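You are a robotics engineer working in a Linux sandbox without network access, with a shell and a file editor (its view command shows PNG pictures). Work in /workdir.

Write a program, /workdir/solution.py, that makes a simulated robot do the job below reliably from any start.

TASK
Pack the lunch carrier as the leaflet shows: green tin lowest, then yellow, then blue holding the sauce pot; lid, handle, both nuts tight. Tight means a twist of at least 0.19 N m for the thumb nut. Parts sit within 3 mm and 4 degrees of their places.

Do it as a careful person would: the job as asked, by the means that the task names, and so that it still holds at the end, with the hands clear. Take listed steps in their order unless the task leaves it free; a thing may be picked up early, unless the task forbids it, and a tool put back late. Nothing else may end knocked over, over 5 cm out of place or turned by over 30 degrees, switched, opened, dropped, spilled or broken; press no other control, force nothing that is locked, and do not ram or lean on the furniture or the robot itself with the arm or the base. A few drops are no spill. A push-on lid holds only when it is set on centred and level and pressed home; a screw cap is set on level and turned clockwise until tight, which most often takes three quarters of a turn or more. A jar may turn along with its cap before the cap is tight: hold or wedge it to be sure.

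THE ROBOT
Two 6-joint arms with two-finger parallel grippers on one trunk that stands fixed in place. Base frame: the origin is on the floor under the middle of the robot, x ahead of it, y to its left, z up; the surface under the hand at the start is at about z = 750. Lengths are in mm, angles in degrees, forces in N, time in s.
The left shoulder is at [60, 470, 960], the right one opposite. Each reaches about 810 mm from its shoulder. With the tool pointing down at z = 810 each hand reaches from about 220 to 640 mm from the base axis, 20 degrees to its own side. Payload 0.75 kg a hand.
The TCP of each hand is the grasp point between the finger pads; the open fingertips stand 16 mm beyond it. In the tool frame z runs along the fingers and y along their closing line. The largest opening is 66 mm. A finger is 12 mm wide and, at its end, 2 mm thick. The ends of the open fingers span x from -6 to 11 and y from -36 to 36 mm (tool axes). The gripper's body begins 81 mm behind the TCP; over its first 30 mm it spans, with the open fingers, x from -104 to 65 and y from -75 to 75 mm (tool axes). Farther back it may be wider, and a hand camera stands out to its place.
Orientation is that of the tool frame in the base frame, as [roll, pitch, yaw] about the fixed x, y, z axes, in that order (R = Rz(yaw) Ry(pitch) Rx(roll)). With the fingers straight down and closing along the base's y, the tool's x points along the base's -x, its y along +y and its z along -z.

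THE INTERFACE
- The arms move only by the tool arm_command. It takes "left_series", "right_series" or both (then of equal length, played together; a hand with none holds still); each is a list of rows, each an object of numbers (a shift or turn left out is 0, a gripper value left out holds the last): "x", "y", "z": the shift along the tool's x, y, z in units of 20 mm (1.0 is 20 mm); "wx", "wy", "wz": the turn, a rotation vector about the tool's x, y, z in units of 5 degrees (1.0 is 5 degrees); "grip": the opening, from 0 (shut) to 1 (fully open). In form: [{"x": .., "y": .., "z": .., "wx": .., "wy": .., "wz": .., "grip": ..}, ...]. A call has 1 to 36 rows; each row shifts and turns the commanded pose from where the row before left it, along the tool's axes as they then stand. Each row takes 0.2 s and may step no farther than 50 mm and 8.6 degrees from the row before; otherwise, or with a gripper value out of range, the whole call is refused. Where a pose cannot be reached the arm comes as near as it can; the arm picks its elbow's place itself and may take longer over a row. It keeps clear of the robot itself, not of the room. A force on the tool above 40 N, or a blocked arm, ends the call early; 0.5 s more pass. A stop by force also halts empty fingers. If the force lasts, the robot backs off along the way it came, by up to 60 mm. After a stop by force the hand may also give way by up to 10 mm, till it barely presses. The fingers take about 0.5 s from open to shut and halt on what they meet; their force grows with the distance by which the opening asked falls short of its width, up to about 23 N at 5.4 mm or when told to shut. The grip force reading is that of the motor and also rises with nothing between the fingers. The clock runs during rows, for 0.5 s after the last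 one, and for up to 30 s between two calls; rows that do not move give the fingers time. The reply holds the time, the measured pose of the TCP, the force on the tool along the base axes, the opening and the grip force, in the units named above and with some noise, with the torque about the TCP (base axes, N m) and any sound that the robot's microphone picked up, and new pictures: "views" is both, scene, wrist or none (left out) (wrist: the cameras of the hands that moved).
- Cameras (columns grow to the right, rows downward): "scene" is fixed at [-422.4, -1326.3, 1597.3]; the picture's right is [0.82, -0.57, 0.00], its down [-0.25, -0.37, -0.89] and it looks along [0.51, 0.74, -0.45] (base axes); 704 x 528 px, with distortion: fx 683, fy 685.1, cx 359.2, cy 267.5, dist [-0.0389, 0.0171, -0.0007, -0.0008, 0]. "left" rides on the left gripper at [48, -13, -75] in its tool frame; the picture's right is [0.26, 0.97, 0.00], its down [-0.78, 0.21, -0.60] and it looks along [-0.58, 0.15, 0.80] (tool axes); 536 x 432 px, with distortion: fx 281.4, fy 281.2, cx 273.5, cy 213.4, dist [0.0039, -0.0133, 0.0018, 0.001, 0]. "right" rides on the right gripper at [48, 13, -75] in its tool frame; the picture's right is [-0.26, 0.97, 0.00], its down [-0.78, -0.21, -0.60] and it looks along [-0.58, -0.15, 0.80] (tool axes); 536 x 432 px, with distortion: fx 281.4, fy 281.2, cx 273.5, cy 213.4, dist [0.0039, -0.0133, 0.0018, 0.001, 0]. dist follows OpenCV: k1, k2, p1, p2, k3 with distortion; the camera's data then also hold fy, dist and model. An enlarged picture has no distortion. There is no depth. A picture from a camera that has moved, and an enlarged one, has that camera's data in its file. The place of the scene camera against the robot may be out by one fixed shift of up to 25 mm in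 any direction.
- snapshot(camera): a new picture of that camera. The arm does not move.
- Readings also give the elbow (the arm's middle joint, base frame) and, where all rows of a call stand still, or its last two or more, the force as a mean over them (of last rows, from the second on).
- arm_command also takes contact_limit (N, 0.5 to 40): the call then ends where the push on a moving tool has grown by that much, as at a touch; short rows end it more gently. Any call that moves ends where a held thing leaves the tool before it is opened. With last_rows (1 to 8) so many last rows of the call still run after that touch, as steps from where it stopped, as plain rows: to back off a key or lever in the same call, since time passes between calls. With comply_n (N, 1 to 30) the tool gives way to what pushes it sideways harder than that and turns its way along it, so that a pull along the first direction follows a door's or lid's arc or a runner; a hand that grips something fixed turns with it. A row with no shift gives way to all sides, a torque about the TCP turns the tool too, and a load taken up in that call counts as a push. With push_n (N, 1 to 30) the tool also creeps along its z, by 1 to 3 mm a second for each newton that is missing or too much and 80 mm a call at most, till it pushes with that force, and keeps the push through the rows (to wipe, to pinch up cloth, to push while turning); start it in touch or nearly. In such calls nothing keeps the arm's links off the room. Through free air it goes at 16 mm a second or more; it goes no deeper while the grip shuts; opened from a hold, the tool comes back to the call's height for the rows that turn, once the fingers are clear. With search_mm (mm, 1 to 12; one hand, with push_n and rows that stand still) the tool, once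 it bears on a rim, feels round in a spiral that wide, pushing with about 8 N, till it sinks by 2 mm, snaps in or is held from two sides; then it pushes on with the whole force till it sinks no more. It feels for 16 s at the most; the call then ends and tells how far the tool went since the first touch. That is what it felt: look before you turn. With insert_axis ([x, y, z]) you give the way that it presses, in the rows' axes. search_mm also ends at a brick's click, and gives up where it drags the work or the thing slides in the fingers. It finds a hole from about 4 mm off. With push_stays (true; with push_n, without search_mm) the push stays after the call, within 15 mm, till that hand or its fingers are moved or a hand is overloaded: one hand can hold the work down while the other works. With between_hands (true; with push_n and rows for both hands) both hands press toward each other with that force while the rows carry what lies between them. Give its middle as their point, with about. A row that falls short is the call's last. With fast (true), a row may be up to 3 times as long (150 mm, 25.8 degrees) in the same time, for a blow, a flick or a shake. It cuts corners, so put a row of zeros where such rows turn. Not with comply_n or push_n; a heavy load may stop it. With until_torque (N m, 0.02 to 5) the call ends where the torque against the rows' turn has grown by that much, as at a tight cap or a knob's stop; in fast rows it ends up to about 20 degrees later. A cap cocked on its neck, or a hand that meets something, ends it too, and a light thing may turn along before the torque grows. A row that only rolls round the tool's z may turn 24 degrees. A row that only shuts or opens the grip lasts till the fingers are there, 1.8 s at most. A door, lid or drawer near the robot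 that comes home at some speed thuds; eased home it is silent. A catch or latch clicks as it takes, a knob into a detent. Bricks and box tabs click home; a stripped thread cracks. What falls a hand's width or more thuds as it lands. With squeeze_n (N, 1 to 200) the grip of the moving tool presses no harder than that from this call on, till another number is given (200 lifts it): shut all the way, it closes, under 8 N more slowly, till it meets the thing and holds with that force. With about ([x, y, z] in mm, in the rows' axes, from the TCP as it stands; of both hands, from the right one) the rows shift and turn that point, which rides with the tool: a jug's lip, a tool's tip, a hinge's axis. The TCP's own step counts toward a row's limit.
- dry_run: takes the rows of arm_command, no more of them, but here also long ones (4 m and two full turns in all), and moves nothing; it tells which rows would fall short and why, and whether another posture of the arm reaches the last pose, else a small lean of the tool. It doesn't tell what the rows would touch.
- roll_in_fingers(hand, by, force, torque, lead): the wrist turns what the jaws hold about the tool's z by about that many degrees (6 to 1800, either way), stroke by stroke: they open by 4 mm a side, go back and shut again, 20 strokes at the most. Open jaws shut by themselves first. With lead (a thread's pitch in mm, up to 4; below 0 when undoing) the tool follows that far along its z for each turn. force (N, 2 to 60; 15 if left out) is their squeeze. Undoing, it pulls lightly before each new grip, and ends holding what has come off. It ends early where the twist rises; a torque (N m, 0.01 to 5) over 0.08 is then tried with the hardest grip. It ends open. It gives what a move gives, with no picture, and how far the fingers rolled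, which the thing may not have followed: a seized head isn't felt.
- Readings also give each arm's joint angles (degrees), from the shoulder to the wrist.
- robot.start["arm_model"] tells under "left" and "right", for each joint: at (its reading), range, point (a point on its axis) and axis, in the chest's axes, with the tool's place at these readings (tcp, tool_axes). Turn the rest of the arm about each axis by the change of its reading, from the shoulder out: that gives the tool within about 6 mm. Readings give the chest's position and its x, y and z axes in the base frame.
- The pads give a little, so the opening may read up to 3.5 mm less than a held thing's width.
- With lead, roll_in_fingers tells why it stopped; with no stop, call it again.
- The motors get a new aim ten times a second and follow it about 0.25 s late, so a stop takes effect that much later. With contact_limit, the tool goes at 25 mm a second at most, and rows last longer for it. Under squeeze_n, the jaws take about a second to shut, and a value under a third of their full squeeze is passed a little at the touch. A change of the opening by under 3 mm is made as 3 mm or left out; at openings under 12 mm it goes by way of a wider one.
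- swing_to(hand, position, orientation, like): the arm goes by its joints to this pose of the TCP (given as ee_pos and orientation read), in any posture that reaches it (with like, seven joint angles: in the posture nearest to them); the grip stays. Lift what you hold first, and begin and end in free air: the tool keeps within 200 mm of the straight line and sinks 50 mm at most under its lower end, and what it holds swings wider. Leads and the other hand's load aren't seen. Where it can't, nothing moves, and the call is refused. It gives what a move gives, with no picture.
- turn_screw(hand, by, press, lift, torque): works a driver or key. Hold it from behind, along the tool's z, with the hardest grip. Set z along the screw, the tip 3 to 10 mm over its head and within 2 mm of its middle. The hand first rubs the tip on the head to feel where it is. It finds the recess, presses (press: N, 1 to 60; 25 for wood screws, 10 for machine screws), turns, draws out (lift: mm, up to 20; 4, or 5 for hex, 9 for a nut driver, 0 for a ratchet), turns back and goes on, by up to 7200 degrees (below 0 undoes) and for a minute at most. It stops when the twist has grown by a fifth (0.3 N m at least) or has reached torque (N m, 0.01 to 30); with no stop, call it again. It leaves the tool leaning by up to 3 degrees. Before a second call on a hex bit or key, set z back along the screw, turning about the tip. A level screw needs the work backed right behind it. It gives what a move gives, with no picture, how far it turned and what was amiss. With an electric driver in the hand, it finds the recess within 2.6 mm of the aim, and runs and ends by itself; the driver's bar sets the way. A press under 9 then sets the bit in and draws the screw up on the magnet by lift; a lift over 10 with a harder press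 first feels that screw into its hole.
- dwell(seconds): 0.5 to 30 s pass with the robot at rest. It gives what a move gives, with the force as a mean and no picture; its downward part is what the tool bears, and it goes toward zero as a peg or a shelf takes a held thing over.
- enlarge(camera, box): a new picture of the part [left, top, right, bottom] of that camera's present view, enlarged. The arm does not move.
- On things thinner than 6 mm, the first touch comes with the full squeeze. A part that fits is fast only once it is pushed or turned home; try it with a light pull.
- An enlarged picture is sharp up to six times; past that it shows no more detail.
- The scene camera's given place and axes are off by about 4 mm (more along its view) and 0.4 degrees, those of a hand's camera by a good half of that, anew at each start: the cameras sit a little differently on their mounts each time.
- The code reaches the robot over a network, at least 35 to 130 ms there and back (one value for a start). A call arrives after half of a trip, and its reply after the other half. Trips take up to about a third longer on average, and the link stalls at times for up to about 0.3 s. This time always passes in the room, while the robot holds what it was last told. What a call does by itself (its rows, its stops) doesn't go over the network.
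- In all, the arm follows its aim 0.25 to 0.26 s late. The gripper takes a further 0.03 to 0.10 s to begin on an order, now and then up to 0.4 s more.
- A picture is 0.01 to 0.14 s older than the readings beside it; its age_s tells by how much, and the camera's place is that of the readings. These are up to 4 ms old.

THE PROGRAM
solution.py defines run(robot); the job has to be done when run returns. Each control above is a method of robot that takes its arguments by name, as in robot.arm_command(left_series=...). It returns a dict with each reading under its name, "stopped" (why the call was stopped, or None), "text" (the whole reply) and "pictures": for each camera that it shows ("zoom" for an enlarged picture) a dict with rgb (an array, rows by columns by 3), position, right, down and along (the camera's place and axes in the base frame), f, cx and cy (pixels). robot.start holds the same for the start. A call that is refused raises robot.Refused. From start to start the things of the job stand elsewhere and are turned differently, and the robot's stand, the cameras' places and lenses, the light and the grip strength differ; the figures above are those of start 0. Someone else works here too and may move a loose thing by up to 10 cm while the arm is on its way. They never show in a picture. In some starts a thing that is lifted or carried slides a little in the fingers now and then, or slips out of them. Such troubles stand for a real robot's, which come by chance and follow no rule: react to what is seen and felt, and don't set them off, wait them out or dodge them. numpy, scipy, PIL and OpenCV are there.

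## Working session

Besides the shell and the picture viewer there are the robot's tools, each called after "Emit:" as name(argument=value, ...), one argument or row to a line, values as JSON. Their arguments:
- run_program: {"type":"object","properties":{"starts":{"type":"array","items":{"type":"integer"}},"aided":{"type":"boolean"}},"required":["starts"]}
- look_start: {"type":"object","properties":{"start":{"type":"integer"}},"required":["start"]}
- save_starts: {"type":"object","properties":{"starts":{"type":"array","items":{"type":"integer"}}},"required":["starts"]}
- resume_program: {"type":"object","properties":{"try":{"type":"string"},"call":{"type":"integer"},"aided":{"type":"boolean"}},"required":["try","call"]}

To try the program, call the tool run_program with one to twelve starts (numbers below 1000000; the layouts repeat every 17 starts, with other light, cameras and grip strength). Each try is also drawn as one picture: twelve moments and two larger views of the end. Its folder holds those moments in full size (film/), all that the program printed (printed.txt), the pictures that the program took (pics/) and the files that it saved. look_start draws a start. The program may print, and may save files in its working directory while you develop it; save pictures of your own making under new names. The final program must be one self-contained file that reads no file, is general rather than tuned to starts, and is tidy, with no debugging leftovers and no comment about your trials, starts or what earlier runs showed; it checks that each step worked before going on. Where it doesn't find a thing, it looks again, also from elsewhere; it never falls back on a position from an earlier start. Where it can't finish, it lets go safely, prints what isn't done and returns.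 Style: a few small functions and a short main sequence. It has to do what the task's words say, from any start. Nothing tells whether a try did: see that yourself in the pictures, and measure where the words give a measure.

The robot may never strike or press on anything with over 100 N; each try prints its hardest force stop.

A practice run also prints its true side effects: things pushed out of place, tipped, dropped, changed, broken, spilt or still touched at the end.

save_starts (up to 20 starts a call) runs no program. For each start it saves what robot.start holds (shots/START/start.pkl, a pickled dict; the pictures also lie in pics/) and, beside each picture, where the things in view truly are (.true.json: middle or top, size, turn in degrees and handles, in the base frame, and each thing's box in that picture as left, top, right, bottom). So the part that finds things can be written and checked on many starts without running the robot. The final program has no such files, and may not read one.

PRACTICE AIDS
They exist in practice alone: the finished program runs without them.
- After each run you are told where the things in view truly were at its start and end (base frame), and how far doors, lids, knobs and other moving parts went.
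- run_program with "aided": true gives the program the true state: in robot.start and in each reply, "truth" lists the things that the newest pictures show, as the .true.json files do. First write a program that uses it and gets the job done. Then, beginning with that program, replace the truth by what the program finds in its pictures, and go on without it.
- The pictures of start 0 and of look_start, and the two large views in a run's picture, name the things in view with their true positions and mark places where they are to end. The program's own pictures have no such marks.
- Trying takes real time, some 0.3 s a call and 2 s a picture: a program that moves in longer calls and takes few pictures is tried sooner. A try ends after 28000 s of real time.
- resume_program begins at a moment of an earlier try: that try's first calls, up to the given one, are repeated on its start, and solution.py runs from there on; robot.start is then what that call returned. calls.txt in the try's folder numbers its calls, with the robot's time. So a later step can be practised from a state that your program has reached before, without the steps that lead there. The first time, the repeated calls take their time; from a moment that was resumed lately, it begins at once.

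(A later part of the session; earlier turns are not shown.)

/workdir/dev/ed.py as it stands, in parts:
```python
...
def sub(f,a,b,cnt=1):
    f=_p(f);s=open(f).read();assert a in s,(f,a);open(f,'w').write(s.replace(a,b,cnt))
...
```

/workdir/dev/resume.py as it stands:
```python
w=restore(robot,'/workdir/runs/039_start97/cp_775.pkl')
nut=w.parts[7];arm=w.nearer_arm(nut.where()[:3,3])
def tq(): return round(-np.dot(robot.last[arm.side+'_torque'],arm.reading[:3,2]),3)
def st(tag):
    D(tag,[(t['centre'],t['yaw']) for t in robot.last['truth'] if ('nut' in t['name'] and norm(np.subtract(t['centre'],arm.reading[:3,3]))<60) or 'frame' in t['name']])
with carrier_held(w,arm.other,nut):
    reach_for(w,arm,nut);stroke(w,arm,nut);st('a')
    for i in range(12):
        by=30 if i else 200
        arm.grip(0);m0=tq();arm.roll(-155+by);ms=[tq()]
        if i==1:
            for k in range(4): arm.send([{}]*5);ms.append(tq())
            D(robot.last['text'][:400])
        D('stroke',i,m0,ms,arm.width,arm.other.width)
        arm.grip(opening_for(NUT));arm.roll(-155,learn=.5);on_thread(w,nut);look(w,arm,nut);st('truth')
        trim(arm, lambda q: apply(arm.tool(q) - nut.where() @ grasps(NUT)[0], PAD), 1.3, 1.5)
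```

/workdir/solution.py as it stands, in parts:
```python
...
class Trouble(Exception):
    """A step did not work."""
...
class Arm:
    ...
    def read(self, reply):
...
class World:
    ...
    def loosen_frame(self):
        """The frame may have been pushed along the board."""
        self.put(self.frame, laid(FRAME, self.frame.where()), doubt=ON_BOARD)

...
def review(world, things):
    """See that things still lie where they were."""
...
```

```bash
cd /workdir && cat src/h_*.py src/i_*.py src/j_*.py
```

```text
# ------------------------------------------------------------------------------- finding

MAP_CORNER, MAP_SIZE, MAP_STEP = np.array([130, -680]), (680, 320), 2
SEEN_FROM_ABOVE = {
    TIN: (Shape().circle(51, 42), None), LID: (Shape().circle(52, 8), None),
    FRAME: (Shape().circle(56, 5), None),
    HANDLE: (Shape().slab(oblong(-79, 79, 10), 6, 8).circle(4, 8, 68).circle(4, 8, -68), None),
    POT: (Shape().circle(18, 21), -25), NUT: (Shape().circle(13, 10), 50),
}


def top_view(view, height):
    """The picture as a map of the plane at that height over the board; blank where not seen."""
    y, x = np.indices(MAP_SIZE) * MAP_STEP + MAP_CORNER[::-1, None, None]
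    view.T = view.where()
    pixels = view.project(np.dstack([x, y, np.full(MAP_SIZE, BOARD_TOP + height)]))
    inside = ((pixels > 0) & (pixels < view.size - 1)).all(2, keepdims=True)
    return np.where(inside, sample(view.rgb, pixels), np.nan)


def slide(image, points, values):
    """The mean agreement of a map with values at points, for each place of their origin."""
    template, corner = stencil(points / MAP_STEP, values)
    edges = [(-c, c + n - 1) for c, n in zip(corner[::-1], template.shape)]
    image = np.pad(np.nan_to_num(image).astype(np.float32), [*edges, (0, 0)])
    return cv2.matchTemplate(image, template, cv2.TM_CCORR)


def yellow_oblong(images):
    """The pose at which the board's outline best borders on less yellow surroundings."""
    rises = np.array([np.dstack(slopes_of(image, 3)) for image in images])
    rises /= norm(rises, axis=3, keepdims=True) + 30
    rises = np.nansum(rises, 0) / (np.isfinite(rises).sum(0) + 0.5)
    fits = []
    for yaw in np.arange(-15, 15.1, 0.75):
        turn = pose(turn=yaw * Z)
        points, inward = apply(turn, BOARD.skin), apply(turn, np.cross(Z, BOARD.wires[:, 3:6]))
        _, score, _, place = cv2.minMaxLoc(slide(rises, points[:, :2], inward[:, :2]))
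        fits.append((score, yaw, place))
    _, yaw, place = max(fits)
    return pose((*(MAP_CORNER + np.multiply(place, MAP_STEP)), BOARD_TOP), yaw * Z)


def find_board(views):
    """A second pass leaves out what is much duller than the board, such as the table's edge."""
    images = [np.maximum(top_view(view, 0) @ (0, 1, -0.8), 0) for view in views]
    x, y = ((yellow_oblong(images)[:2, 3] - MAP_CORNER) / MAP_STEP).astype(int)
    middles = [np.r_[0, i[max(y - 150, 0):y + 150, max(x - 40, 0):x + 40].flat] for i in images]
    return yellow_oblong([np.maximum(i, 0.65 * np.nanmedian(m)) for i, m in zip(images, middles)])


def tint(rgb):
    """Hue as the angle of a complex number, and strength of colour as its length."""
    return rgb @ np.exp(2j * np.pi / 3 * np.arange(3)) / (rgb.max(-1) + 20)


def hunches(view, shape):
    """Places in a picture that look like the shape from above, the likeliest first."""
    outline, hue = SEEN_FROM_ABOVE[shape]
    image = top_view(view, outline.skin[0, 2])
    grain, scores = grain_of(image, 1.2), 0
    for yaw in range(0, 180, 5 if shape is HANDLE else 180):
        turn = pose(turn=yaw * Z)[:2, :2].T
        normals = -doubled(outline.wires[:, 3:5] @ turn)
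        scores = np.maximum(scores, slide(grain, outline.wires[:, :2] @ turn, normals))
    colour = tint(cv2.GaussianBlur(np.nan_to_num(image), (0, 0), 3))
    if shape is not TIN:
        like = 0.5 - abs(colour) if hue is None else np.real(colour * np.exp(-1j * np.radians(hue)))
        scores = scores * np.clip(0.4 + 2 * like, 0, 1)
    peaks = np.argwhere((scores == cv2.dilate(scores, np.ones((21, 21)))) & (scores > 0.25))
    return [(scores[y, x], np.r_[MAP_CORNER + MAP_STEP * np.array([x, y]), BOARD_TOP])
            for y, x in sorted(peaks, key=lambda peak: -scores[tuple(peak)])]


def attitudes(shape, place):
    """The ways in which a thing may lie at a place."""
    if shape not in (NUT, POT):
        return [pose(place, yaw * Z) for yaw in range(0, 180, 4)]
    turns = [0 * X, 180 * X, *np.vstack([ring(tilt, 0, count=16) for tilt in (20, 38, 55, 90)])]
    return [pose(place + shape.middle, turn) @ pose(-shape.middle) for turn in turns]


def hue_fits(view, thing, T):
    """Whether the thing's paint has its colour: on the lugs and wall of a tin, else all over."""
    if thing.hue is None:
        return True
    points = np.r_[ring(9, 14), ring(13, 9)] if thing.shape is NUT else ring(12, 23)
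    if thing.shape is TIN:
        points = np.r_[ring(7.5, 35, ROD_X), ring(7.5, 35, -ROD_X), ring(52, 15), ring(52, 30)]
    points = apply(T, points)
    colours = tint(sample(view.rgb, view.project(points)[None])[0].astype(float))
    colour = colours[view.shows(points, [(thing.shape, T)])].sum()
    return abs(np.angle(colour * np.exp(-1j * np.radians(thing.hue)), deg=True)) < 30


def identify(world, arm, wanted, place):
    """Look closely at a place for one of the wanted things, all of one shape."""
    shape = wanted[0].shape
    view = snap(world, arm, wanted[0], pose(place), 20)
    fit = view.find(shape, attitudes(shape, place), 20, 8, CERTAIN)
    doubt = 10 + 250 / shape.size + 20 / (1 + arm.sights)
    if fit and abs(apply(fit.T, shape.skin)[:, 2].min() - (BOARD_TOP + TABLE_TOP) / 2) < doubt:
        for thing in wanted:
            if hue_fits(view, thing, fit.T):
                return note(world, arm, thing, view, fit)
    return False


def look_round(world, arm, thing):
    """Look for a large thing far round where it should be, then closely at the likeliest place."""
    T = thing.where()
    for reach, yaws, least in ((120, range(-88, 89, 4), 0), (12, (0, 4, -4), CERTAIN)):
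        view = snap(world, arm, thing, T, reach)
        fit = view.find(thing.shape, [T @ pose(turn=yaw * Z) for yaw in yaws], reach, 5, least)
        if not fit:
            return False
        T = fit.T
    return hue_fits(view, thing, T) and note(world, arm, thing, view, fit)


def scan(world, arm, centre, shapes):
    """Look down on a part of the table for missing things of these shapes."""
    face(world, arm, centre, [(world.board, world.board_pose())], (65, 90), (370, 430))
    view = snap(world, arm)
    check_some(world, arm, 1)
    for shape in shapes:
        view.bodies, tries = world.bodies(), 0
        for score, place in hunches(view, shape) if world.missing(shape) else []:
            beside = abs(apply(inv(world.board_pose()), place)[:2]) - BOARD_HALF
            near = norm(place - centre) < 330 and (beside.max() < 70 or not world.board.local)
            likely = score > (0.3 if shape in (NUT, POT) else 0.45) + 0.03 * tries
            shows = view.shows(place + ring(shape.size / 2, 8)).mean() > 0.8
            if world.missing(shape) and near and likely and shows and tries < 3:
                identify(world, arm, world.missing(shape), place)
                tries += 1
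    return view


def search(world, around=None):
    """Scan the board, from ever new places, until all things are found."""
    first = 0 if around is None else apply(inv(world.board_pose()), around)[1]
    for along in [first, *sorted((-330, -120, 120, 330), key=lambda y: abs(y - first))] * 3:
        if not world.missing():
            return
        centre = apply(world.board_pose(), (0, along, 0))
        arm = world.nearer_arm(centre)
        park(world, arm.other)
        scan(world, arm, centre, SEEN_FROM_ABOVE)
    if world.missing():
        names = ", ".join(thing.name for thing in world.missing())
        for thing in world.loose():
            if world.missing(thing.shape):  # it may have been taken for the missing one
                thing.local = None
        raise Trouble("cannot find: " + names)


def check_some(world, arm, count):
    """Look at some of the large known things in view, to learn how the camera truly stands."""
    camera = arm.where() @ arm.gaze
    ranked = []
    for thing in world.things:
        if thing.local and not thing.shape.small:
            subject = thing.shape, thing.where()
            share = share_in_view(camera, subject, world.bodies(thing))
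            ranked.append((share - norm(camera[:3, 3] - subject[1][:3, 3]) / 1500, thing))
    for rank, thing in sorted(ranked, key=lambda item: -item[0])[:count]:
        if rank > 0.45:
            look(world, arm, thing, 12 + 40 / (1 + arm.sights / 3))


def calibrate(world, arm):
    """Look at the things from postures as unlike as can be."""
    large = [thing for thing in world.things if thing.shape in (TIN, LID, FRAME)]
    near = sorted(large, key=lambda thing: norm(thing.where()[:3, 3] - arm.shoulder))[:3]
    visited = [arm.goal]
    for thing in near + near[1::-1]:
        T = thing.where()
        face(world, arm, apply(T, thing.shape.middle), [(thing, T)], (30, 85), (200, 330),
             lambda q, _: min(norm((q - p) / [60, 60, 80, 60, 50, 120]) for p in visited))
        visited.append(arm.goal)
        check_some(world, arm, 2)
    park(world, arm)


def survey(world):
    """Find the board and all things, and learn the errors of both arms."""
    views = []
    for arm in world.arms:
        park(world, arm)
    for arm in world.arms:
        for y in (340, 110):
            centre = apply(world.board_pose(), (0, -y * arm.sign, 0))
            views.append(scan(world, arm, centre, (TIN, FRAME, LID)))
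        park(world, arm)
    world.put(world.board, find_board(views))
    search(world)
    for arm in world.arms:
        park(world, arm.other)
        calibrate(world, arm)
    world.put(world.board, find_board(views))
    world.parts[6:] = sorted(world.parts[6:], key=lambda nut: nut.where()[1, 3])
    return True


# ------------------------------------------------------------------------------ planning

ROD_REACH = 556  # from a shoulder, with the hand upright over the end of a rod
BARRED = 100  # a cost that rules a choice out
Hold = namedtuple("Hold", "arm grasp worth place roll", defaults=(0, None, None))


@lru_cache(None)
def grasps(shape, leans=(0, 15, 30, 44)):
    """Tool poses in a thing's own frame, the most upright ones first."""
    if shape is TIN:
        bearings = [b for b in range(0, 360, 15) if 40 < b % 180 < 140]
        holds = [pose(turn=b * Z) @ pose((51, 0, 35), 90 * Z) for b in bearings]
    elif shape is FRAME:
        holds = [pose((x, 0, 125), yaw * Z) for x in (ROD_X, -ROD_X) for yaw in (90, 70, 110)]
    elif shape is LID:
        holds = [pose((x, 0, z), yaw * Z) for z, yaw in ((14.5, 0), (20, 90)) for x in (66, -66)]
    elif shape is HANDLE:
        holds = [pose(39.5 * Z, sideways * X) @ pose(-3.5 * Z) for sideways in (0, 30, -30)]
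    else:
        holds = [pose((11 if shape is NUT else 20) * Z, yaw * Z) for yaw in range(0, 180, 15)]
    return [hold @ pose(turn=flip * Z) @ pose(turn=turn * Y) @ inv(pose(PAD, 180 * X))
            for lean in leans for turn, hold, flip in product({lean, -lean}, holds, (0, 180))]


def opening_for(shape):
    return GRIP_WIDTH[shape] + {NUT: 9, POT: 14}.get(shape, 20)


def room_for(world, arm, shape, tool, height, cloud):
    """The room (mm) left to a hand that comes straight down from a height to a pose."""
    hand, room = hand_shape(round(opening_for(shape))), 12
    for h in np.linspace(height, 0, 2 + int(height / 60)):
        q = arm.joints(raised(tool, h))
        if q is None or room < SPARE:
            return 0
        bodies = [(hand, raised(tool, h)), (FOREARM, arm.links(q)[2])]
        stretch = (UPPER + FORE) * (1 - np.cos(np.radians(q[2] - BEND) / 2)) / 3
        room = min(room, stretch, world.clearance(bodies, cloud, False), *q - LOWEST, *HIGHEST - q)
    return room


def all_holds(world, thing):
    """The lid and the handle are held best with the fingers closing straight across them.

    After setbacks, other holds than the best get their chance.
    """
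    askew, whim = 20 * (thing.shape in (LID, HANDLE)), max(0, world.setbacks - 1) / 3
    return [Hold(arm, grasp, askew * (abs(grasp[1, 1]) - 1) + whim * world.dice.normal())
            for arm in world.arms for grasp in grasps(thing.shape)]


def usable(world, thing, holds, places, height=LIFT, spare=SPARE):
    """Those of the holds that serve with the thing at any of the places, the best first."""
    cloud, found = world.cloud(thing, *world.arms), []
    for (arm, grasp, worth, _, old_roll), T in product(holds, places):
        room = room_for(world, arm, thing.shape, T @ grasp, height, cloud)
        if room >= spare:
            roll = arm.solve(T @ grasp)[5]
            twist = 0 if old_roll is None else abs(roll - old_roll)
            worth -= 40 / room + angle(grasp[:3, 2], -Z) / 15 + (twist / 110) ** 2
            found.append(Hold(arm, grasp, worth, T, roll))
    return sorted(found, key=lambda hold: -hold.worth)


def standing(thing):
    """The pose by which to take a thing.

    A small round one that leans rights itself when it is set down.  One that lies on its side has
    to be turned most of the way, and one that is upside down is first laid on its side.
    """
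    T = thing.where()
    tilt = angle(T[:3, 2], Z)
    if thing.shape.small and tilt > 135:
        T = swung(T, T[:3, 2], -Z - X / 50, apply(T, thing.shape.middle))
    return righted(thing.shape, T, thing.shape.small * (60 if tilt < 60 else 30 if tilt < 135 else 95))


def takes(world, thing):
    """The holds by which a thing can be taken from where it lies, the best first.

    The fingers close across the lean of a small thing, best with the camera seeing its top.
    A tin is best held on its far side, so that it would not roll off the table if it fell.
    """
    T, holds = standing(thing), []
    lean = (inv(T) @ thing.where())[:2, 2] * thing.shape.small
    for arm, grasp, worth, *_ in all_holds(world, thing):
        eye = unit(raised(grasp @ arm.mount, LIFT)[:3, 3])
        beyond = (thing.shape is TIN) * T[0, :3] @ grasp[:3, 3]
        if abs(grasp[:2, 1] @ lean) < 0.14:
            holds.append(Hold(arm, grasp, worth + 4 * eye[:2] @ lean + beyond / 50))
    return usable(world, thing, holds, [T])


def footprint(shape, poses):
    """The centres and radii of circles that cover the shape at each of the poses."""
    along = np.array([0] if shape.small else [0, -66, -44, -22, 22, 44, 66])
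    radii = np.where(along == 0, max(shape.skin[:, 1].max(), 15), 15)
    return poses[..., None, :2, 3] + along[:, None] * poses[..., None, :2, 0], radii


def overlap(shape, poses, other, T):
    """At which poses a shape would be too near another for the fingers."""
    (a, radii), (b, other_radii) = footprint(shape, poses), footprint(other, T)
    gaps = norm(a[..., None, :] - b, axis=-1) - radii[:, None] - other_radii
    return gaps.min((-1, -2)) < 18


@lru_cache(None)
def board_grid(shape):
    yaws = range(0, 360, 360 if shape.small else 15)
    grid = product(range(-88, 89, 8), range(-400, 401, 16), yaws)
    poses = np.array([pose((x, y, 0), yaw * Z) for x, y, yaw in grid])
    centres, radii = footprint(shape, poses)
    return poses[(abs(centres) + 0.6 * radii[:, None] < BOARD_HALF - (8, 25)).all((1, 2))]


def turns_of(shape, T):
    """A round thing may be set down turned any way."""
    return [T @ pose(turn=yaw * Z) for yaw in range(0, 360, 30 if shape.small else 360)]


def spots(world, thing):
    """Poses for a thing all over the board, and how many other things are in the way of each."""
    poses = world.board_pose() @ board_grid(thing.shape)
    if thing is not world.frame:
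        poses = poses[~overlap(thing.shape, poses, FRAME, world.frame.where())]
    others = world.bodies(thing, *world.arms, *world.stacked())
    return poses, sum(overlap(thing.shape, poses, *other) for other in others)


def in_the_way(world, thing, T):
    others = [other for other in world.loose() if other is not thing]
    return [other for other in others if overlap(thing.shape, T, other.shape, other.where())]


def reach(arm, poses):
    return norm(poses[..., :2, 3] - apply(arm.seat(), arm.shoulder)[:2], axis=-1)


def strain(holds, poses):
    """A cost for how far an arm must lean or stretch to hold a thing at each of the poses."""
    costs = np.full(len(poses), np.inf)
    for arm, grasp, *_ in holds:
        wrists = poses[:, :3] @ grasp @ (0, 0, -HAND, 1) + LIFT * Z
        span = norm(wrists - apply(arm.seat(), arm.shoulder), axis=1)
        cost = angle(grasp[:3, 2], -Z) / 40 + np.maximum(span - 560, 0) / 60 + BARRED * (span > 592)
        costs = np.minimum(costs, cost)
    return costs


def detour(thing, poses):
    """A cost for how far a thing has to be carried and turned."""
    T = thing.where()
    turn = 1 - poses[:, :3, 0] @ T[:3, 0]
    return norm(poses[:, :3, 3] - T[:3, 3], axis=1) / 400 + turn / 2


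def cheapest(poses, costs):
    """Poses by rising cost, leaving out those very like one given before."""
    costs = np.array(costs, float)
    while costs.min() < BARRED:
        T = poses[costs.argmin()]
        yield T
        costs[norm(apply(T, 60 * X) - poses[:, :3] @ (60, 0, 0, 1), axis=1) < 22] += 0.5
        costs[(poses == T).all((1, 2))] = np.inf


def moves(world, thing, cost, suits=lambda T: True):
    """Holds that move a thing to spots that suit, cheapest first, each with what lies there."""
    holds = takes(world, thing)
    poses, crowd = spots(world, thing)
    for T in islice(cheapest(poses, cost(poses, crowd) + detour(thing, poses) + strain(holds, poses)), 60):
        blockers, turns = in_the_way(world, thing, T), turns_of(thing.shape, T)
        some = holds[::len(holds) * len(turns) // 500 + 1]
        with world.imagining(blockers):
            found = suits(T) and usable(world, thing, some, turns)
        if found:
            yield found[0], blockers


def rods_in_reach(world, poses, spare):
    ends = [poses @ pose(x * X) for x in (ROD_X, -ROD_X)]
    nearer = np.min([[reach(arm, T) for T in ends] for arm in world.arms], 0)
    return nearer.max(0) < ROD_REACH - spare


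# ------------------------------------------------------------------------------ handling


def go_to(world, arm, T):
    q = arm.joints(T)
    if q is None:
        raise Trouble(f"out of the {arm.side} arm's reach")
    arm.realign()
    travel(world, arm, q)
    arm.check_load()


def rise(arm, height=LIFT):
    arm.follow([lifted(arm, arm.goal, h) for h in np.arange(5, max(height, 5) + 1, 5)])


def trim(arm, miss, across, along):
    """Ease the tool on until it misses by no more than so many mm across and in height.

    miss gives the sideways misses and, last, that in height.  The wrist, which has little
    friction, makes up for the former, and the shoulder for the latter.
    """
    for attempt in range(20):
        error, patience = miss(arm.q), 1.07 ** attempt
        level = abs(error[-1]) < along * patience
        if level and abs(error[:-1]).max() < across * patience:
            return
        J = np.transpose([(miss(arm.q + joint / 10) - error) * 10 for joint in np.eye(6)])
        step, wrist = DIP * (0 if level else -0.85 * error[-1] / J[-1, 1]), J[:-1, 3:]
        step[3:] = inv(wrist.T @ wrist + 0.1 * np.eye(3)) @ -wrist.T @ (error + J @ step)[:-1]
        arm.ease(np.clip(step, -2, 2))
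        arm.check_load()
    raise Trouble(f"the {arm.side} hand does not get to its place")


def come_down(arm, T):
    """Bring the empty fingers down to a pose."""
    arm.glide(raised(T, 20), 6)
    arm.glide(raised(T, 1), 4, learn=0)
    trim(arm, lambda q: apply(arm.tool(q) - T, 10 * Z), 1, 1.3)


def approach(world, thing, hold):
    """Take a last look at a thing and bring the open fingers down round it."""
    arm, planned = hold.arm, standing(thing) @ hold.grasp
    arm.grip(opening_for(thing.shape))
    go_to(world, arm, raised(planned, LIFT))
    if not look(world, arm, thing):
        raise Lost(thing)
    tool = standing(thing) @ hold.grasp
    if norm(six(inv(planned) @ tool)) > 8:
        raise Trouble(f"the {thing.name} has moved")
    come_down(arm, tool)
    return tool


def pick(world, thing, hold):
    """Grip a thing and lift it."""
    arm = hold.arm
    park(world, arm.other)
    tool = approach(world, thing, hold)
    arm.grip(0)
    arm.load = thing
    world.put(thing, thing.where(), arm)
    arm.check_load()
    arm.glide(raised(tool, 25))
    arm.glide(raised(tool, LIFT))
    arm.check_load()


def release(world, arm, thing, holder=None):
    arm.load = None
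    world.put(thing, thing.where(), holder)
    arm.grip(opening_for(thing.shape))


def set_down(world, arm, tool):
    """Bring the tool to a pose at which its load stands on the board, and let go."""
    thing = arm.load
    go_to(world, arm, raised(tool, LIFT))
    arm.glide(raised(tool, 15))
    arm.glide(raised(tool, -1), 3, learn=0)
    arm.check_load()
    release(world, arm, thing)
    arm.glide(raised(tool, LIFT), 8)
    world.put(thing, laid(thing.shape, thing.where()))
    if not look(world, arm, thing):
        raise Lost(thing)


def shift(world, thing, choices, wanted=()):
    """Make the first of some moves that can be made, or first move away what lies in its way.

    wanted lists the places that are being cleared.  Tells whether anything has been moved.
    """
    def elsewhere(poses, crowd):
        taken = [overlap(blocker.shape, poses, *place) for place in [*places, (FRAME, world.site)]]
        return BARRED * sum(taken) + (BARRED if wanted else 2) * crowd

    for hold, blockers in islice(choices, 8):
        if not blockers:
            review(world, [t for t in world.loose() if norm((t.where() - hold.place)[:2, 3]) < 200])
            pick(world, thing, hold)
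            set_down(world, hold.arm, hold.place @ hold.grasp)
            return True
        blocker, places = blockers[0], [*wanted, (thing.shape, hold.place)]
        if shift(world, blocker, moves(world, blocker, elsewhere), places):
            return True
    return False
```

```bash
cd /workdir && cat src/k_*.py src/l_*.py; cat dev/log.py dev/dbg.py
```

```text
# ------------------------------------------------------------------------------- the job

SEATS = {"green tin": 6.3, "yellow tin": 44.4, "blue tin": 82.5, "sauce pot": 12.4,
         "lid": 120.6, "handle": 140.6, "nut": 149}  # heights over the foot of the part's base
RING_TOP = 20
HOVER = 30
STROKE = 310  # by which the wrist turns a nut at a time
PITCH = 1
THREAD = 5.3  # left to go after the stroke that starts a nut
SNUG, TIGHT, UTMOST = 0.2, 0.26, 0.42  # N m as read; tight leaves a margin over 0.19 for noise


def seats(world, part):
    """The poses in its base at which a part may end.  The first nut takes the rod on the right."""
    place = SEATS[part.name] * Z
    if part.shape is NUT:
        taken = [nut.local()[0, 3] for nut in world.stacked()[6:] if nut is not part]
        place -= np.copysign(ROD_X, [*taken, world.frame.where()[1, 0]][0]) * X
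    return [pose(place, yaw * Z) for yaw in range(0, 360, 60 if part.shape.small else 180)]


def entry_height(part):
    """How far above its seat a part meets the rods, or the pot its ring."""
    return (RING_TOP if part.shape is POT else ROD_TOP) - SEATS[part.name] - HOLE_FOOT[part.shape]


@contextmanager
def foreseeing(world, site, part):
    """Plan for a while as if the frame stood at a site and it were this part's turn."""
    before = [(thing, thing.local, thing.holder) for thing in world.things]
    world.frame.local = Guess(site.copy)
    for earlier in world.parts[:world.parts.index(part)]:
        if earlier in world.loose():
            earlier.local, earlier.holder = Guess(seats(world, earlier)[0].copy), world.base(earlier)
    try:
        yield
    finally:
        for thing, local, holder in before:
            thing.local, thing.holder = local, holder


def fitting(world, part, holds):
    """Those of the holds by which a part can be put in its place, the best first."""
    goals = [world.base(part).where() @ seat for seat in seats(world, part)]
    upright = [h for h in holds if part.shape is not NUT or angle(h.grasp[:3, 2], -Z) < 1]
    return usable(world, part, upright, goals, entry_height(part) + HOVER)


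def direct_holds(world, part):
    """The holds that take a part from where it lies straight to its place."""
    return fitting(world, part, takes(world, part)) if part.flat or not part.shape.small else []


def relays(world, part, site, roundabout=True):
    """Moves of a part to where a direct hold brings it to the frame at a site.

    Roundabout moves follow: to where a hand that could fit the part can at least get it,
    or just nearer to the robot.
    """
    def suits(T):
        with foreseeing(world, site, part):
            return usable(world, part, gives, [T], spare=2 * SPARE)

    with foreseeing(world, site, part):
        gives = fitting(world, part, all_holds(world, part))
    yield from moves(world, part, lambda poses, crowd: crowd + 2 * strain(gives, poses)
                     + BARRED * overlap(part.shape, poses, FRAME, site), suits)
    if roundabout:
        arms = {hold.arm for hold in gives} - {hold.arm for hold in takes(world, part)}
        gets = [hold for hold in all_holds(world, part) if hold.arm in arms]
        yield from moves(world, part, lambda poses, crowd: crowd + strain(gets, poses),
                         lambda T: usable(world, part, gets, [T], spare=2 * SPARE))
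        far = norm(part.where()[:2, 3]) - 100
        yield from moves(world, part, lambda poses, crowd:
                         crowd + BARRED * (norm(poses[:, :2, 3], axis=1) > far))


def workable(world, site, spare=SPARE + 2):
    """Whether at a site one hand can turn each nut from above while the other holds the carrier."""
    nuts = [site @ pose((x, 0, SEATS["nut"])) for x in (ROD_X, -ROD_X)]
    with foreseeing(world, site, world.parts[6]):
        return (norm(six(inv(site) @ laid(FRAME, site))) < 3
                and rods_in_reach(world, site, 3 * (spare - SPARE))
                and all(list(lug_holds(world, T, spare)) for T in nuts))


def choose_site(world):
    """Choose where the frame is to stand: best between the arms, with a rod toward each."""
    def cost(poses, crowd):
        farther = np.max([reach(arm, poses) for arm in world.arms], 0, initial=585)
        askew = poses[:, 0, 0] ** 2
        return BARRED * ~rods_in_reach(world, poses, 6) + crowd + farther / 25 + 3 * askew

    review(world, world.things)
    world.site = world.frame.where()
    if workable(world, world.site):
        return True
    for hold, _ in moves(world, world.frame, cost, lambda T: workable(world, T)):
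        world.site = hold.place
        return True
    raise Trouble("no place for the frame within reach")


def prepare(world, part):
    """Move a low part now if the packed frame would later be in the way of getting it."""
    site = world.site
    with foreseeing(world, site, part):
        if not overlap(part.shape, part.where(), FRAME, site):
            if direct_holds(world, part) or any(relays(world, part, site, roundabout=False)):
                return True
    return not shift(world, part, relays(world, part, site))


def place_frame(world):
    """Take a step toward having the frame at its site; tells whether it is there now."""
    def cost(poses, _):
        return norm((poses - world.site)[:, :2] * (ROD_X, 0, 0, 1), axis=(1, 2)) / 8

    if workable(world, world.frame.where(), SPARE):
        return True
    if not shift(world, world.frame, moves(world, world.frame, cost, lambda T: workable(world, T))):
        raise Trouble("no place for the frame within reach")
    return False


def tool_for(world, part, seat, height):
    """The tool pose that holds a part at a height above its seat."""
    return world.base(part).where() @ raised(seat, height) @ inv(part.local())


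def off_seat(world, part, seat):
    """How far a part is beside its seat, how far above it, and how much it is tilted."""
    T = inv(world.base(part).where() @ seat) @ part.where()
    points = np.outer((1, -1), X) * ROD_X * (not part.shape.small)
    return norm((apply(T, points) - points)[:, :2], axis=1).max(), T[2, 3], angle(T[:3, 2], Z)


def line_up(world, arm, part, seat):
    """Hold a part so that a dip of the shoulder alone will take its holes onto the rods."""
    entry = entry_height(part)
    arm.glide(tool_for(world, part, seat, entry + HOVER - 5))
    measure(world, arm.other, part)
    holes = np.outer((1, -1), X) * ROD_X * (not part.shape.small) + HOLE_FOOT[part.shape] * Z
    dip = DIP * np.degrees(1 / reach(arm, part.where()))

    def miss(q):
        ends = apply(world.base(part).where() @ raised(seat, entry), holes)
        now, then = (apply(arm.tool(p) @ part.local(), holes) - ends for p in (q, q + dip))
        landing = now + (then - now) * now[:, 2:] / (now - then)[:, 2:]
        return np.r_[landing[:, :2].flat, now[:, 2].min() - 6]

    tool = tool_for(world, part, seat, entry)
    arm.glide(arm.tool(arm.line(tool, tool, 1)[0] - 18 * dip), learn=0)
    for within in (1, 0.3):
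        trim(arm, miss, within, 2.5)
        look(world, arm.other, part)
    trim(arm, miss, 0.6, 3.5)
    return dip


def jiggle(arm, size):
    """Move the tool to and fro by its wrist, so that its load drops into place."""
    star = arm.sway(ring(size, 0, count=7)[np.arange(8) * 3 % 7, :2])
    arm.follow([*(arm.goal + star.repeat(2, axis=0)), arm.goal], learn=0)


def seated(world, part, seat):
    limits = (4, 3, 3.5) if part.shape.small else (2.6, 1.5, 1.7)
    return np.less(off_seat(world, part, seat), limits).all()


def settle(world, arm, part, seat):
    """Shake a part into its seat, let go, and see that it is there."""
    for size in (2, 3, 4, 5):
        arm.grip(0)
        jiggle(arm, size)
        release(world, arm, part, world.base(part))
        if not (part.shape.small and look(world, arm, part) and seated(world, part, seat)):
            measure(world, arm.other, part)
        if seated(world, part, seat):
            world.fasten(part, seat)
            return arm.glide(raised(arm.tool(arm.goal), entry_height(part) + HOVER), 8)
    raise Trouble(f"the {part.name} does not sit right")


def slide_on(world, arm, part, seat):
    """Thread a part on the rods, see that they have gone in, and let it down along them."""
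    entry = entry_height(part)
    for _ in range(5):
        dip = line_up(world, arm, part, seat)
        for _ in range(2):
            arm.ease(dip * max(0, off_seat(world, part, seat)[1] - entry + 10))
        seen = look(world, arm if part.shape.small else arm.other, part)
        _, start, tilt = off_seat(world, part, seat)
        if seen and start + min(part.shape.size, ROD_X) * np.radians(tilt) < entry - 4:
            for height in np.linspace(start, min(start, 8), int(abs(start) / 30) + 2)[1:]:
                arm.glide(tool_for(world, part, seat, height), 4, learn=0.6)
            arm.glide(tool_for(world, part, seat, -5), 3, learn=0)
            return settle(world, arm, part, seat)
    raise Trouble(f"the {part.name} does not go in")


def wound_back(arm, T, grasp):
    """The turn about a nut's axis, at pose T, that leaves the wrist a full stroke to go."""
    return pose(turn=(arm.sign * arm.solve(T @ grasp)[5] + STROKE / 2) * Z)


def on_rod(world, nut):
    beside, height, _ = off_seat(world, nut, seats(world, nut)[0])
    return beside < 9 and height < entry_height(nut) - 4


def start_nut(world, arm, nut, seat):
    """Press a nut on the end of its rod and turn it until it sinks onto the thread."""
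    for _ in range(5):
        dip = line_up(world, arm, nut, seat)
        arm.ease(dip * (off_seat(world, nut, seat)[1] - entry_height(nut) + 9))
        arm.roll(STROKE / 2, dip)
        arm.check_load()
        look(world, arm, nut)
        if on_rod(world, nut):
            release(world, arm, nut, world.frame)
            return rise(arm)
        arm.roll(-STROKE / 2, -4 * dip)
        rise(arm)
    raise Trouble("the nut does not go on its rod")


def fit_part(world, part):
    """Take one step toward having the part in its place; tells whether it is there now."""
    if part in world.stacked():
        return part.fast or part.shape is NUT or refit(world, part)
    if not (world.stacked() or place_frame(world)):
        return False
    for hold in direct_holds(world, part):
        seat = inv(world.base(part).where()) @ hold.place
        if part.shape is NUT:
            seat = seat @ wound_back(hold.arm, hold.place, hold.grasp)
        pick(world, part, hold)
        go_to(world, hold.arm, tool_for(world, part, seat, entry_height(part) + HOVER))
        (start_nut if part.shape is NUT else slide_on)(world, hold.arm, part, seat)
        return True
    if not shift(world, part, relays(world, part, world.frame.where())):
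        raise Trouble(f"no way to bring the {part.name} to the frame")
    return False


def refit(world, part):
    """Go back to a part that is on the frame but has not been seen to sit right."""
    seat = max(seats(world, part), key=lambda T: T[:3, 0] @ part.local()[:3, 0])
    for hold in takes(world, part):
        park(world, hold.arm.other)
        approach(world, part, hold)
        settle(world, hold.arm, part, seat)
        return True
    raise Trouble(f"no way to take hold of the {part.name}")


def on_thread(world, nut):
    """Set the guess of a nut's height by how far it has been turned, which may move the frame."""
    height = SEATS["nut"] + max(0, THREAD - PITCH * nut.turned / 360)
    world.fasten(nut, pose((np.copysign(ROD_X, nut.local()[0, 3]), 0, height)))
    world.loosen_frame()


def reach_for(world, arm, nut):
    """Bring the fingers round a nut on its rod, ready for a stroke."""
    grasp = grasps(NUT)[0]
    on_thread(world, nut)
    approach(world, nut, Hold(arm, wound_back(arm, nut.where(), grasp) @ grasp))


def snug(nut):
    return any(twist > 0.75 * SNUG for twist in nut.twists[-3:])


def tight(nut):
    return sum(twist > TIGHT for twist in nut.twists[-6:]) > 1


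def stroke(world, arm, nut):
    """Turn a nut on, note the twist that this takes, and wind back.

    A snug nut gets short strokes, as it rolls out of fingers that slip on it for long.
    """
    lead = DIP * np.degrees(PITCH * STROKE / 360 / reach(arm, nut.where()))
    turn, lead, limit = (30, 0, UTMOST) if snug(nut) else (STROKE, lead, SNUG)
    arm.grip(0)
    if abs(arm.width + 1.5 - GRIP_WIDTH[NUT]) > 2.5:
        raise Trouble("the fingers have missed the nut")
    arm.roll(turn - STROKE / 2, lead, until_torque=limit)
    nut.turned += arm.sign * arm.goal[5] + STROKE / 2
    nut.twists.append(arm.twist)
    arm.grip(opening_for(NUT))
    arm.roll(-STROKE / 2, learn=0.5)
    on_thread(world, nut)
    look(world, arm, nut)
    trim(arm, lambda q: apply(arm.tool(q) - nut.where() @ grasps(NUT)[0], PAD), 1.3, 1.5)


def run_down(world, nut):
    """Turn a nut nearly home.  Tight too early, it would lever up the other end of the lid."""
    arm = world.nearer_arm(nut.where()[:3, 3])
    park(world, arm.other)
    reach_for(world, arm, nut)
    while PITCH * nut.turned / 360 < THREAD - 1.4 and not snug(nut):
        stroke(world, arm, nut)
    rise(arm)
    look(world, arm, world.mark(world.frame), 25)
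    return True


def screw_on(world, nut):
    return fit_part(world, nut) and run_down(world, nut)


def lug_holds(world, T, spare, askew=0):
    """Tool poses that grip a lug of the carrier below the sweep of the hand on a nut at T."""
    arm, lid = world.nearer_arm(T[:3, 3]).other, world.parts[4]
    holds = [Hold(arm, pose(grasp[:3, 3], askew * Z) @ pose(-grasp[:3, 3]) @ grasp)
             for grasp in grasps(LID, (45, 60, 75, 88)) if abs(grasp[1, 1]) > 0.9]
    for hold in usable(world, lid, holds, [raised(lid.where(), h) for h in (-22, -60)], 0, spare):
        tool = hold.place @ hold.grasp
        x, y, z = apply(inv(T) @ tool, hand_shape(OPEN).skin).T
        clear = (np.hypot(x, y) > np.minimum(25 + 0.8 * z, 125)).all()
        if clear and arm.joints(tool @ pose(-LIFT * Z)) is not None:
            yield tool


@contextmanager
def carrier_held(world, arm, nut):
    """Keep the carrier from turning along with a nut for a while."""
    tool = next((tool for askew in (0, 7, -7, 14, -14)
                 for tool in lug_holds(world, nut.where(), SPARE, askew)), None)
    if tool is None:
        raise Trouble("no way to hold the carrier")
    arm.grip(opening_for(LID))
    go_to(world, arm, tool @ pose(-LIFT * Z))
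    arm.glide(tool @ pose(-20 * Z))
    arm.glide(tool, 4, learn=0)
    trim(arm, lambda q: apply(arm.tool(q) - tool, PAD), 1.5, 3)
    arm.grip(0)
    try:
        if arm.width < GRIP_WIDTH[LID] / 2:
            raise Lost(world.frame)
        yield
    finally:
        arm.grip(opening_for(LID))
        arm.glide(tool @ pose(-LIFT * Z))


def tighten(world, nut):
    """Turn a nut until two strokes have taken the full twist."""
    arm = world.nearer_arm(nut.where()[:3, 3])
    park(world, arm)
    measure(world, arm.other, world.parts[4])
    with carrier_held(world, arm.other, nut):
        reach_for(world, arm, nut)
        for _ in takewhile(lambda _: not tight(nut), range(20)):
            stroke(world, arm, nut)
        rise(arm)
    if not tight(nut):
        raise Trouble("the nut does not get tight")
    if PITCH * nut.turned / 360 < THREAD - 2.5:
        raise Trouble("the nut has jammed before it is home")
    return True


# ---------------------------------------------------------------- when something goes wrong


def put_aside(world, arm):
    """Set what a hand holds down at the nearest free spot."""
    thing = arm.load
    poses, crowd = spots(world, thing)
    hold = Hold(arm, inv(thing.local()), roll=arm.q[5])
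    for T in islice(cheapest(poses, BARRED * crowd + detour(thing, poses)), 300):
        for move in usable(world, thing, [hold], turns_of(thing.shape, T)):
            return set_down(world, arm, move.place @ move.grasp)
    raise Trouble(f"no room to set down the {thing.name}")


def over_frame(world, part):
    return norm((part.where() - world.frame.where())[:2, 3]) < ROD_X + 15


def back_off(world, arm):
    """Open a hand that holds no load, and lift it clear of the rods and of what is round it."""
    if not arm.load and arm.opening == 0:
        arm.grip(min(OPEN, arm.width + 12))
    height = LIFT
    if arm.load in world.parts and over_frame(world, arm.load):
        height = BOARD_TOP + ROD_TOP + HOVER - arm.load.where()[2, 3]
    if arm.opening != OPEN and arm.reading[2, 3] < BOARD_TOP + 230:
        rise(arm, height)


def find_carrier(world):
    """Find the packed frame again, up to a hand's width from where it was."""
    mark = world.mark(world.frame)
    centre = apply(mark.where(), mark.shape.middle)
    for arm in (world.nearer_arm(centre), world.nearer_arm(centre).other) * 2:
        park(world, arm.other)
        face(world, arm, centre, [(mark, mark.where())], (45, 80), (300, 360))
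        if look_round(world, arm, mark):
            return
    raise Lost(world.frame)


def find_again(world, thing):
    """Look for a lost thing: on the frame, if it may have fallen there, and then on the board."""
    if world.stacked() and thing in (world.frame, *world.stacked()):
        find_carrier(world)
        if thing is world.frame or thing.fast and (thing.shape is not NUT or thing.turned):
            return
    place = thing.where()[:3, 3]
    if thing.holder and thing in world.parts and over_frame(world, thing):
        seat = raised(seats(world, thing)[0], THREAD * (thing.shape is NUT))
        world.put(thing, world.base(thing).where() @ seat, world.base(thing))
        with suppress(Trouble):
            review(world, [thing])
            return
    thing.local, thing.holder, thing.fast = None, None, False
    search(world, place)


def recover(world, trouble):
    """Get the hands free and clear, and find again what was lost."""
    lost = trouble.thing if isinstance(trouble, Lost) and trouble.thing.local else None
    for arm in world.arms:
        if arm.load and (not arm.holds_load() or arm.load.shape is NUT and on_rod(world, arm.load)):
            arm.load = None
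        back_off(world, arm)
    for thing in world.things:
        if thing.holder in world.arms and thing.holder.load:
            park(world, thing.holder.other)
            put_aside(world, thing.holder)
        elif thing.holder in world.arms:
            find_again(world, thing)
    if lost and (lost in world.loose() or lost in world.stacked()):
        find_again(world, lost)
    search(world)
    if world.setbacks > 1 and not lost:
        review(world, world.loose())


def persist(world, step, *arguments):
    """Repeat a step until it tells that it is done, recovering from what goes wrong."""
    trouble, world.setbacks = None, 0
    for _ in takewhile(lambda _: world.setbacks < 7, range(16)):
        try:
            if trouble:
                recover(world, trouble)
            trouble = None
            if step(world, *arguments):
                return True
        except (Trouble, world.robot.Refused) as error:
            trouble, world.setbacks = error, world.setbacks + 1
            print(error)
    return False


def withdraw(world):
    for arm in world.arms:
        park(world, arm)
    return True


def plan(world):
    """The steps of the job, each with its name, its function and the part that it is about."""
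    yield "find the parts", survey
    yield "choose a place for the frame", choose_site
    *parts, first, second = world.parts
    yield from ((f"lay the {part.name} ready", prepare, part) for part in world.parts[3:])
    yield from ((f"put on the {part.name}", fit_part, part) for part in parts)
    yield "screw on the first nut", screw_on, first
    yield "screw on the second nut", screw_on, second
    yield "tighten the second nut", tighten, second
    yield "tighten the first nut", tighten, first


def run(robot):
    world = World(robot)
    steps = plan(world)
    for name, *step in steps:
        if not persist(world, *step):
            print("Not done: " + "; ".join([name, *(later for later, *_ in steps)]))
            with suppress(Trouble):
                recover(world, None)
    persist(world, withdraw)
import pickle, time, os, sys
np.set_printoptions(precision=2,suppress=True,linewidth=200)
cv2.setNumThreads(1)
try:
    import threadpoolctl; threadpoolctl.threadpool_limits(1)
except Exception: pass
T0=time.time();LIMIT=4500
class Log:
    def __init__(s,robot): s.r=robot;s.start=robot.start;s.Refused=robot.Refused;s.f=open('log.pkl','wb');s.n=0;s.t=0;s.dump('start',{},robot.start)
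    def dump(s,name,kw,r):
        pickle.dump((s.n,name,kw,{k:(v if k!='pictures' else {c:{a:(b if a!='rgb' else cv2.imencode('.jpg',b,[1,97,cv2.IMWRITE_JPEG_SAMPLING_FACTOR,cv2.IMWRITE_JPEG_SAMPLING_FACTOR_444])[1]) for a,b in p.items()} for c,p in v.items()}) for k,v in r.items()}),s.f);s.f.flush()
    def __getattr__(s,name):
        def call(**kw):
            if time.time()-T0>LIMIT: raise RuntimeError('real time')
            t0=time.time();r=getattr(s.r,name)(**kw);r['real']=time.time()-t0;s.n+=1;s.t=r.get('time_s',s.t);s.last=r;s.dump(name,kw,r)
            return r
        return call
import traceback
DBG=open('dbg.txt','w');G={}
def D(*a):
    r=G.get('r');print('%4d %6.0f'%(r.n,r.t) if r else '',*a,file=DBG,flush=True)
def truth_of(thing):
    T=thing.where();c=apply(T,(0,0,{TIN:21.3,LID:10,HANDLE:22.7,FRAME:81,NUT:7,POT:11.5}[thing.shape]))
    tt=[t for t in getattr(G['r'],'last',{}).get('truth') or [] if t['name'].replace(' food','').endswith(thing.name) and 'pitcher' not in t['name']]
    if not tt: return ''
    t=min(tt,key=lambda t:norm(c-t['centre']))
    yaw=np.degrees(np.arctan2(T[1,0],T[0,0]))
    return 'err %s yaw %.1f tilt %.1f/%s z %s'%((c-t['centre']).round(1),(yaw-t['yaw']+90)%180-90 if not thing.shape.small else 0,angle(T[:3,2],Z),t['tilt'],t['foot_top_z'])
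def draw(v,sh,T,k=1):
    im=cv2.resize(v.rgb,None,fx=k,fy=k,interpolation=cv2.INTER_CUBIC)
    try: _,P,U,N=v.outline(sh,T)
    except Trouble: return im
    d,w=v.match(U,N,2)
    for u,n,dd,ww in zip(U,N,d,w):
        t=np.array([n[1],-n[0]])*1.5;f=lambda p:tuple(int(x) for x in ((p+.5)*k-.5)*16)
        cv2.line(im,f(u-t),f(u+t),(0,255,255) if ww>0 and abs(dd)<1 else (255,0,255),1,cv2.LINE_AA,4)
    return im
os.makedirs('fits',exist_ok=True)
def wrap(name,before=None,after=None,owner=None):
    f=getattr(owner,name) if owner else globals().get(name)
    if f is None: return
    def g(*a,**k):
        if before: before(*a,**k)
        try: r=f(*a,**k)
        except Trouble as e:
            if not hasattr(e,'told'): e.told=1;D('!!',name,e)
            raise
        if after: after(r,*a,**k)
        return r
    setattr(owner,name,g) if owner else globals().__setitem__(name,g)
def fit_after(r,v,sh,T): G.setdefault('fits',[]).append(r)
def find_before(v,sh,poses,*a,**k): G['fits']=[]
def find_after(r,v,sh,poses,*a,**k):
    b=r or max(G['fits'],key=lambda f:f.share,default=None)
    cv2.imwrite('fits/%04d%s.jpg'%(G['r'].n,'' if r else '_no'),draw(v,sh,b.T if b else poses[0])[...,::-1],[1,85])
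    nm=lambda sh:([k for k,s in globals().items() if s is sh]+[o for o in range(70) if hand_shape(o) is sh])[0];C=inv(v.T)
    with open('sights.pkl','ab') as f: pickle.dump((G['r'].n,nm(sh),v.T,C@poses[0],b and (C@b.T,b.share),[(nm(s),C@T) for s,T in v.bodies]),f)
    if not r: D('  no fit',[k for k,s in globals().items() if s is sh][0],poses[0][:3,3].round(),b and '%.2f/%d'%(b.share,b.count))
wrap('fit',None,fit_after,View);wrap('find',find_before,find_after,View)
def note_after(r,w,a,t,v,f): D('  saw' if r else '  REFUSED %s'%six(inv(t.where())@v.where()@inv(v.T)@f.T).round(1),t.name,a.side[0],'%.2f/%d'%(f.share,f.count),'n',len((w.frame if t.fast else t).sights),'flat' if t.flat else '',t.where()[:3,3].round(1),truth_of(t))
wrap('note',None,note_after)
def checkpoint(w,tag=''):
    b=w.belief;cov=cho_solve(b.equations()[0],np.eye(len(b.x))[:,:48])[:48]
    ref=lambda h:None if h is None else 'frame' if h is w.frame else 'blue' if h is w.parts[2] else h.side
    S=dict(site=w.site,n=G['r'].n,x=b.x[:48],cov=cov,start=G['start'],board=w.board.local and w.board.where(),
      things=[(t.local and t.local(),ref(t.holder),{k:dict(enumerate(v.values())) if k=='sights' else v for k,v in vars(t).items() if k not in ('local','holder','shape')}) for t in [w.frame,*w.parts]],
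      arms=[({k:getattr(a,k) for k in ('aim','goal','way','bias','opening','sights','q','reading','width','posture')},a.load and [w.frame,*w.parts].index(a.load)) for a in w.arms])
    pickle.dump(S,open('cp_%d.pkl'%G['r'].n,'wb'));D('== checkpoint',tag,'cpu %.0f'%time.process_time(),'unknowns',len(b.x))
def restore(robot,path):
    S=pickle.load(open(path,'rb'));robot.start=G['start']=S['start'];robot.n=S['n'];w=World(robot);b=w.belief
    info=inv(S['cov'])-np.diag(b.sigma**-2);e,V=np.linalg.eigh(info);e=np.maximum(e,1e-6);A=np.sqrt(e)[:,None]*V.T
    m=np.linalg.solve(A.T@A,inv(S['cov'])@S['x']);b.x[:48]=S['x'];b.facts.append([lambda:A@(b.x[:48]-m),np.arange(48),A])
    w.put(w.board,S['board']);w.site=S.get('site')
    for a,(d,l) in zip(w.arms,S['arms']): vars(a).update(d);a.load=None if l is None else w.things[l]
    for t,(T,h,d) in zip(w.things,S['things']):
        vars(t).update(d);t.holder={None:None,'frame':w.frame,'blue':w.parts[2],'left':w.arms[0],'right':w.arms[1]}[h]
        t.local=None if T is None else b.near(T,ON_RODS if t.fast else np.repeat((1,.5) if t.sights else (15,15),3))
    return w
wrap('choose_site',lambda w:checkpoint(w,'choose_site'),lambda r,w:D('SITE',six(w.site).round()))
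wrap('fit_part',lambda w,p:checkpoint(w,'fit_part '+p.name))
for _n in ('slide_on','start_nut'): wrap(_n,lambda w,a,p,*r,_n=_n:checkpoint(w,_n+' '+p.name))
for _n in ('run_down','tighten'): wrap(_n,lambda w,p,_n=_n:checkpoint(w,_n+' '+p.name))
def roll_after(r,a,to,*x,**k):
    L=G['r'].last;D(' roll',a.side[0],'q6 %.0f'%(a.q[5]*a.sign),apply(a.reading,PAD).round(1),'w',a.width,'F',L.get(a.side+'_contact_force'),'Mz',L.get(a.side+'_torque')[2])
wrap('roll',None,roll_after,Arm)
wrap('pick',lambda w,t,m:D('PICK',t.name,m.arm.side,'lean %.0f'%angle(m.grasp[:3,2],-Z),six(m.grasp)[:3].round(),'->',six(m.place).round()),lambda r,w,t,m:D(' held',m.arm.width))
wrap('trim',lambda *a,**k:G.__setitem__('n0',G['r'].n),lambda r,a,m,*x,**k:D(' trimmed in',G['r'].n-G['n0'],m(a.q).round(1),'w',a.width))
wrap('off_seat',None,lambda r,w,p,s:D(' off_seat',p.name,np.round(r,1)))
wrap('scan',lambda w,a,c,s:D('SCAN',a.side,c.round()))
wrap('release',lambda w,a,*h:D(' let go',a.width))
wrap('recover',lambda w,e:checkpoint(w,'RECOVER %s'%e))
for _n in ('face','travel','measure','shift','plan_fitting','set_down','line_up','lower','search'): wrap(_n)
wrap('send',owner=Arm)
wrap('stroke',None,lambda r,w,a,n:D(' stroke %.0f %.2f'%(n.turned,n.twists[-1])))
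wrap('realign',lambda a:G.update(q0=a.q,p0=a.reading[:3,3],n1=G['r'].n),lambda r,a:(norm(a.reading[:3,3]-G['p0'])>5 or abs(a.q-G['q0']).max()>2 or G['r'].n==G['n1']) and D(' realign',a.side[0],G['r'].n-G['n1'],(a.reading[:3,3]-G['p0']).round(1),(a.q-G['q0']).round(1)),Arm)
wrap('survey',None,lambda r,w:D('SURVEYED board',six(w.board.where()).round(1),*['\n   '+str(w.belief.x[a.errors].round(1)) for a in w.arms]))
wrap('__init__',lambda w,r:G.update(w=w),owner=World)
_run=run
def run(robot):
    if time.time()-os.path.getmtime('/workdir/solution.py')>3600: return print('late')
    fresh=len(robot.start.get('pictures') or {})>2;robot=G['r']=Log(robot);G['start']=robot.start
    try:
        if fresh: return _run(robot)
        globals()['robot']=robot;exec(open('/workdir/dev/resume.py').read(),globals())
    except Exception: D(traceback.format_exc());print(traceback.format_exc()[-120:])
    finally: checkpoint(G['w'],'END')
MOV=open('mov.txt','w')
def follow_after(r,a,path,*x,**k): print(G['r'].n,a.side[0],len(path),'goal',a.goal.round(1),'miss',(a.q-a.goal).round(2),'bias',a.bias.round(2),'way',a.way.astype(int),'tcp',(a.where()-a.tool(a.goal))[:3,3].round(1),file=MOV,flush=True)
wrap('follow',None,follow_after,Arm)
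```

```bash
cd /workdir && cat dev/ed.py dev/mk.py dev/mockall.sh && cat > tmp/e4.py <<'EOF'
import sys; sys.path.insert(0,'dev')
from ed import *
sub('k','''        raise Trouble("no place for the frame within reach")
    return False
''','''        raise Trouble("no place for the frame within reach")
    world.loosen_frame()
    review(world, [world.frame])
    return False
''')
EOF
python tmp/e4.py; python dev/mk.py; awk 'length>100{print FILENAME": "FNR": "length}' src/*.py; python - <<'EOF'
import ast,re,collections
src=open('/workdir/solution.py').read()
t=ast.parse(src)
names=collections.Counter(re.findall(r'[A-Za-z_]\w*',src))
for n in ast.walk(t):
    if isinstance(n,(ast.FunctionDef,ast.ClassDef)) and names[n.name]<2: print('unused def',n.name)
    if isinstance(n,ast.Name) and isinstance(n.ctx,ast.Store) and names[n.id]<2: print('unused name',n.id,n.lineno)
    if isinstance(n,ast.Attribute) and isinstance(n.ctx,ast.Store) and names[n.attr]<2: print('unused attr',n.attr,n.lineno)
    if isinstance(n,ast.alias) and names[n.asname or n.name]<2: print('unused import',n.name)
    if isinstance(n,ast.FunctionDef):
        used={m.id for m in ast.walk(n) if isinstance(m,ast.Name) and isinstance(m.ctx,ast.Load)}
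        for a in n.args.args:
            if a.arg not in used and a.arg not in('self','_'): print('unused arg',n.name,a.arg)
        for m in ast.walk(n):
            if isinstance(m,ast.Name) and isinstance(m.ctx,ast.Store) and m.id not in used and m.id!='_': print('unused local',n.name,m.id)
EOF
nproc; uptime
```

```text
def _p(f):
    import glob;return f if '/' in f else glob.glob('/workdir/src/'+f+'_*.py')[0]
def sub(f,a,b,cnt=1):
    f=_p(f);s=open(f).read();assert a in s,(f,a);open(f,'w').write(s.replace(a,b,cnt))
def between(f,a,b,new):
    f=_p(f);s=open(f).read();i=s.index(a);j=s.index(b,i+1) if b else len(s);open(f,'w').write(s[:i]+new+s[j:])
import glob,sys
def source(): return ''.join(open(f).read() for f in sorted(glob.glob('/workdir/src/[a-z]_*.py')))
if __name__=='__main__':
    s=source()
    open('/workdir/dev/sol.py','w').write(s)
    for f in sys.argv[1:]: s+='\n\n'+open('/workdir/dev/'+f).read()
    open('/workdir/solution.py','w').write(s.rstrip()+'\n')
cd /workdir; export OMP_NUM_THREADS=1 OPENBLAS_NUM_THREADS=1
echo "$@" | tr ' ' '\n' | xargs -P2 -n1 python dev/mock.py 2>&1 | sort -n
src/g_looking.py: 105: 101
src/i_planning.py: 76: 103
src/i_planning.py: 173: 107
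src/k_job.py: 34: 101
unused def run
unused def __call__
unused def __matmul__
2
 21:27:04 up 12:26,  0 users,  load average: 0.00, 0.13, 0.10
```

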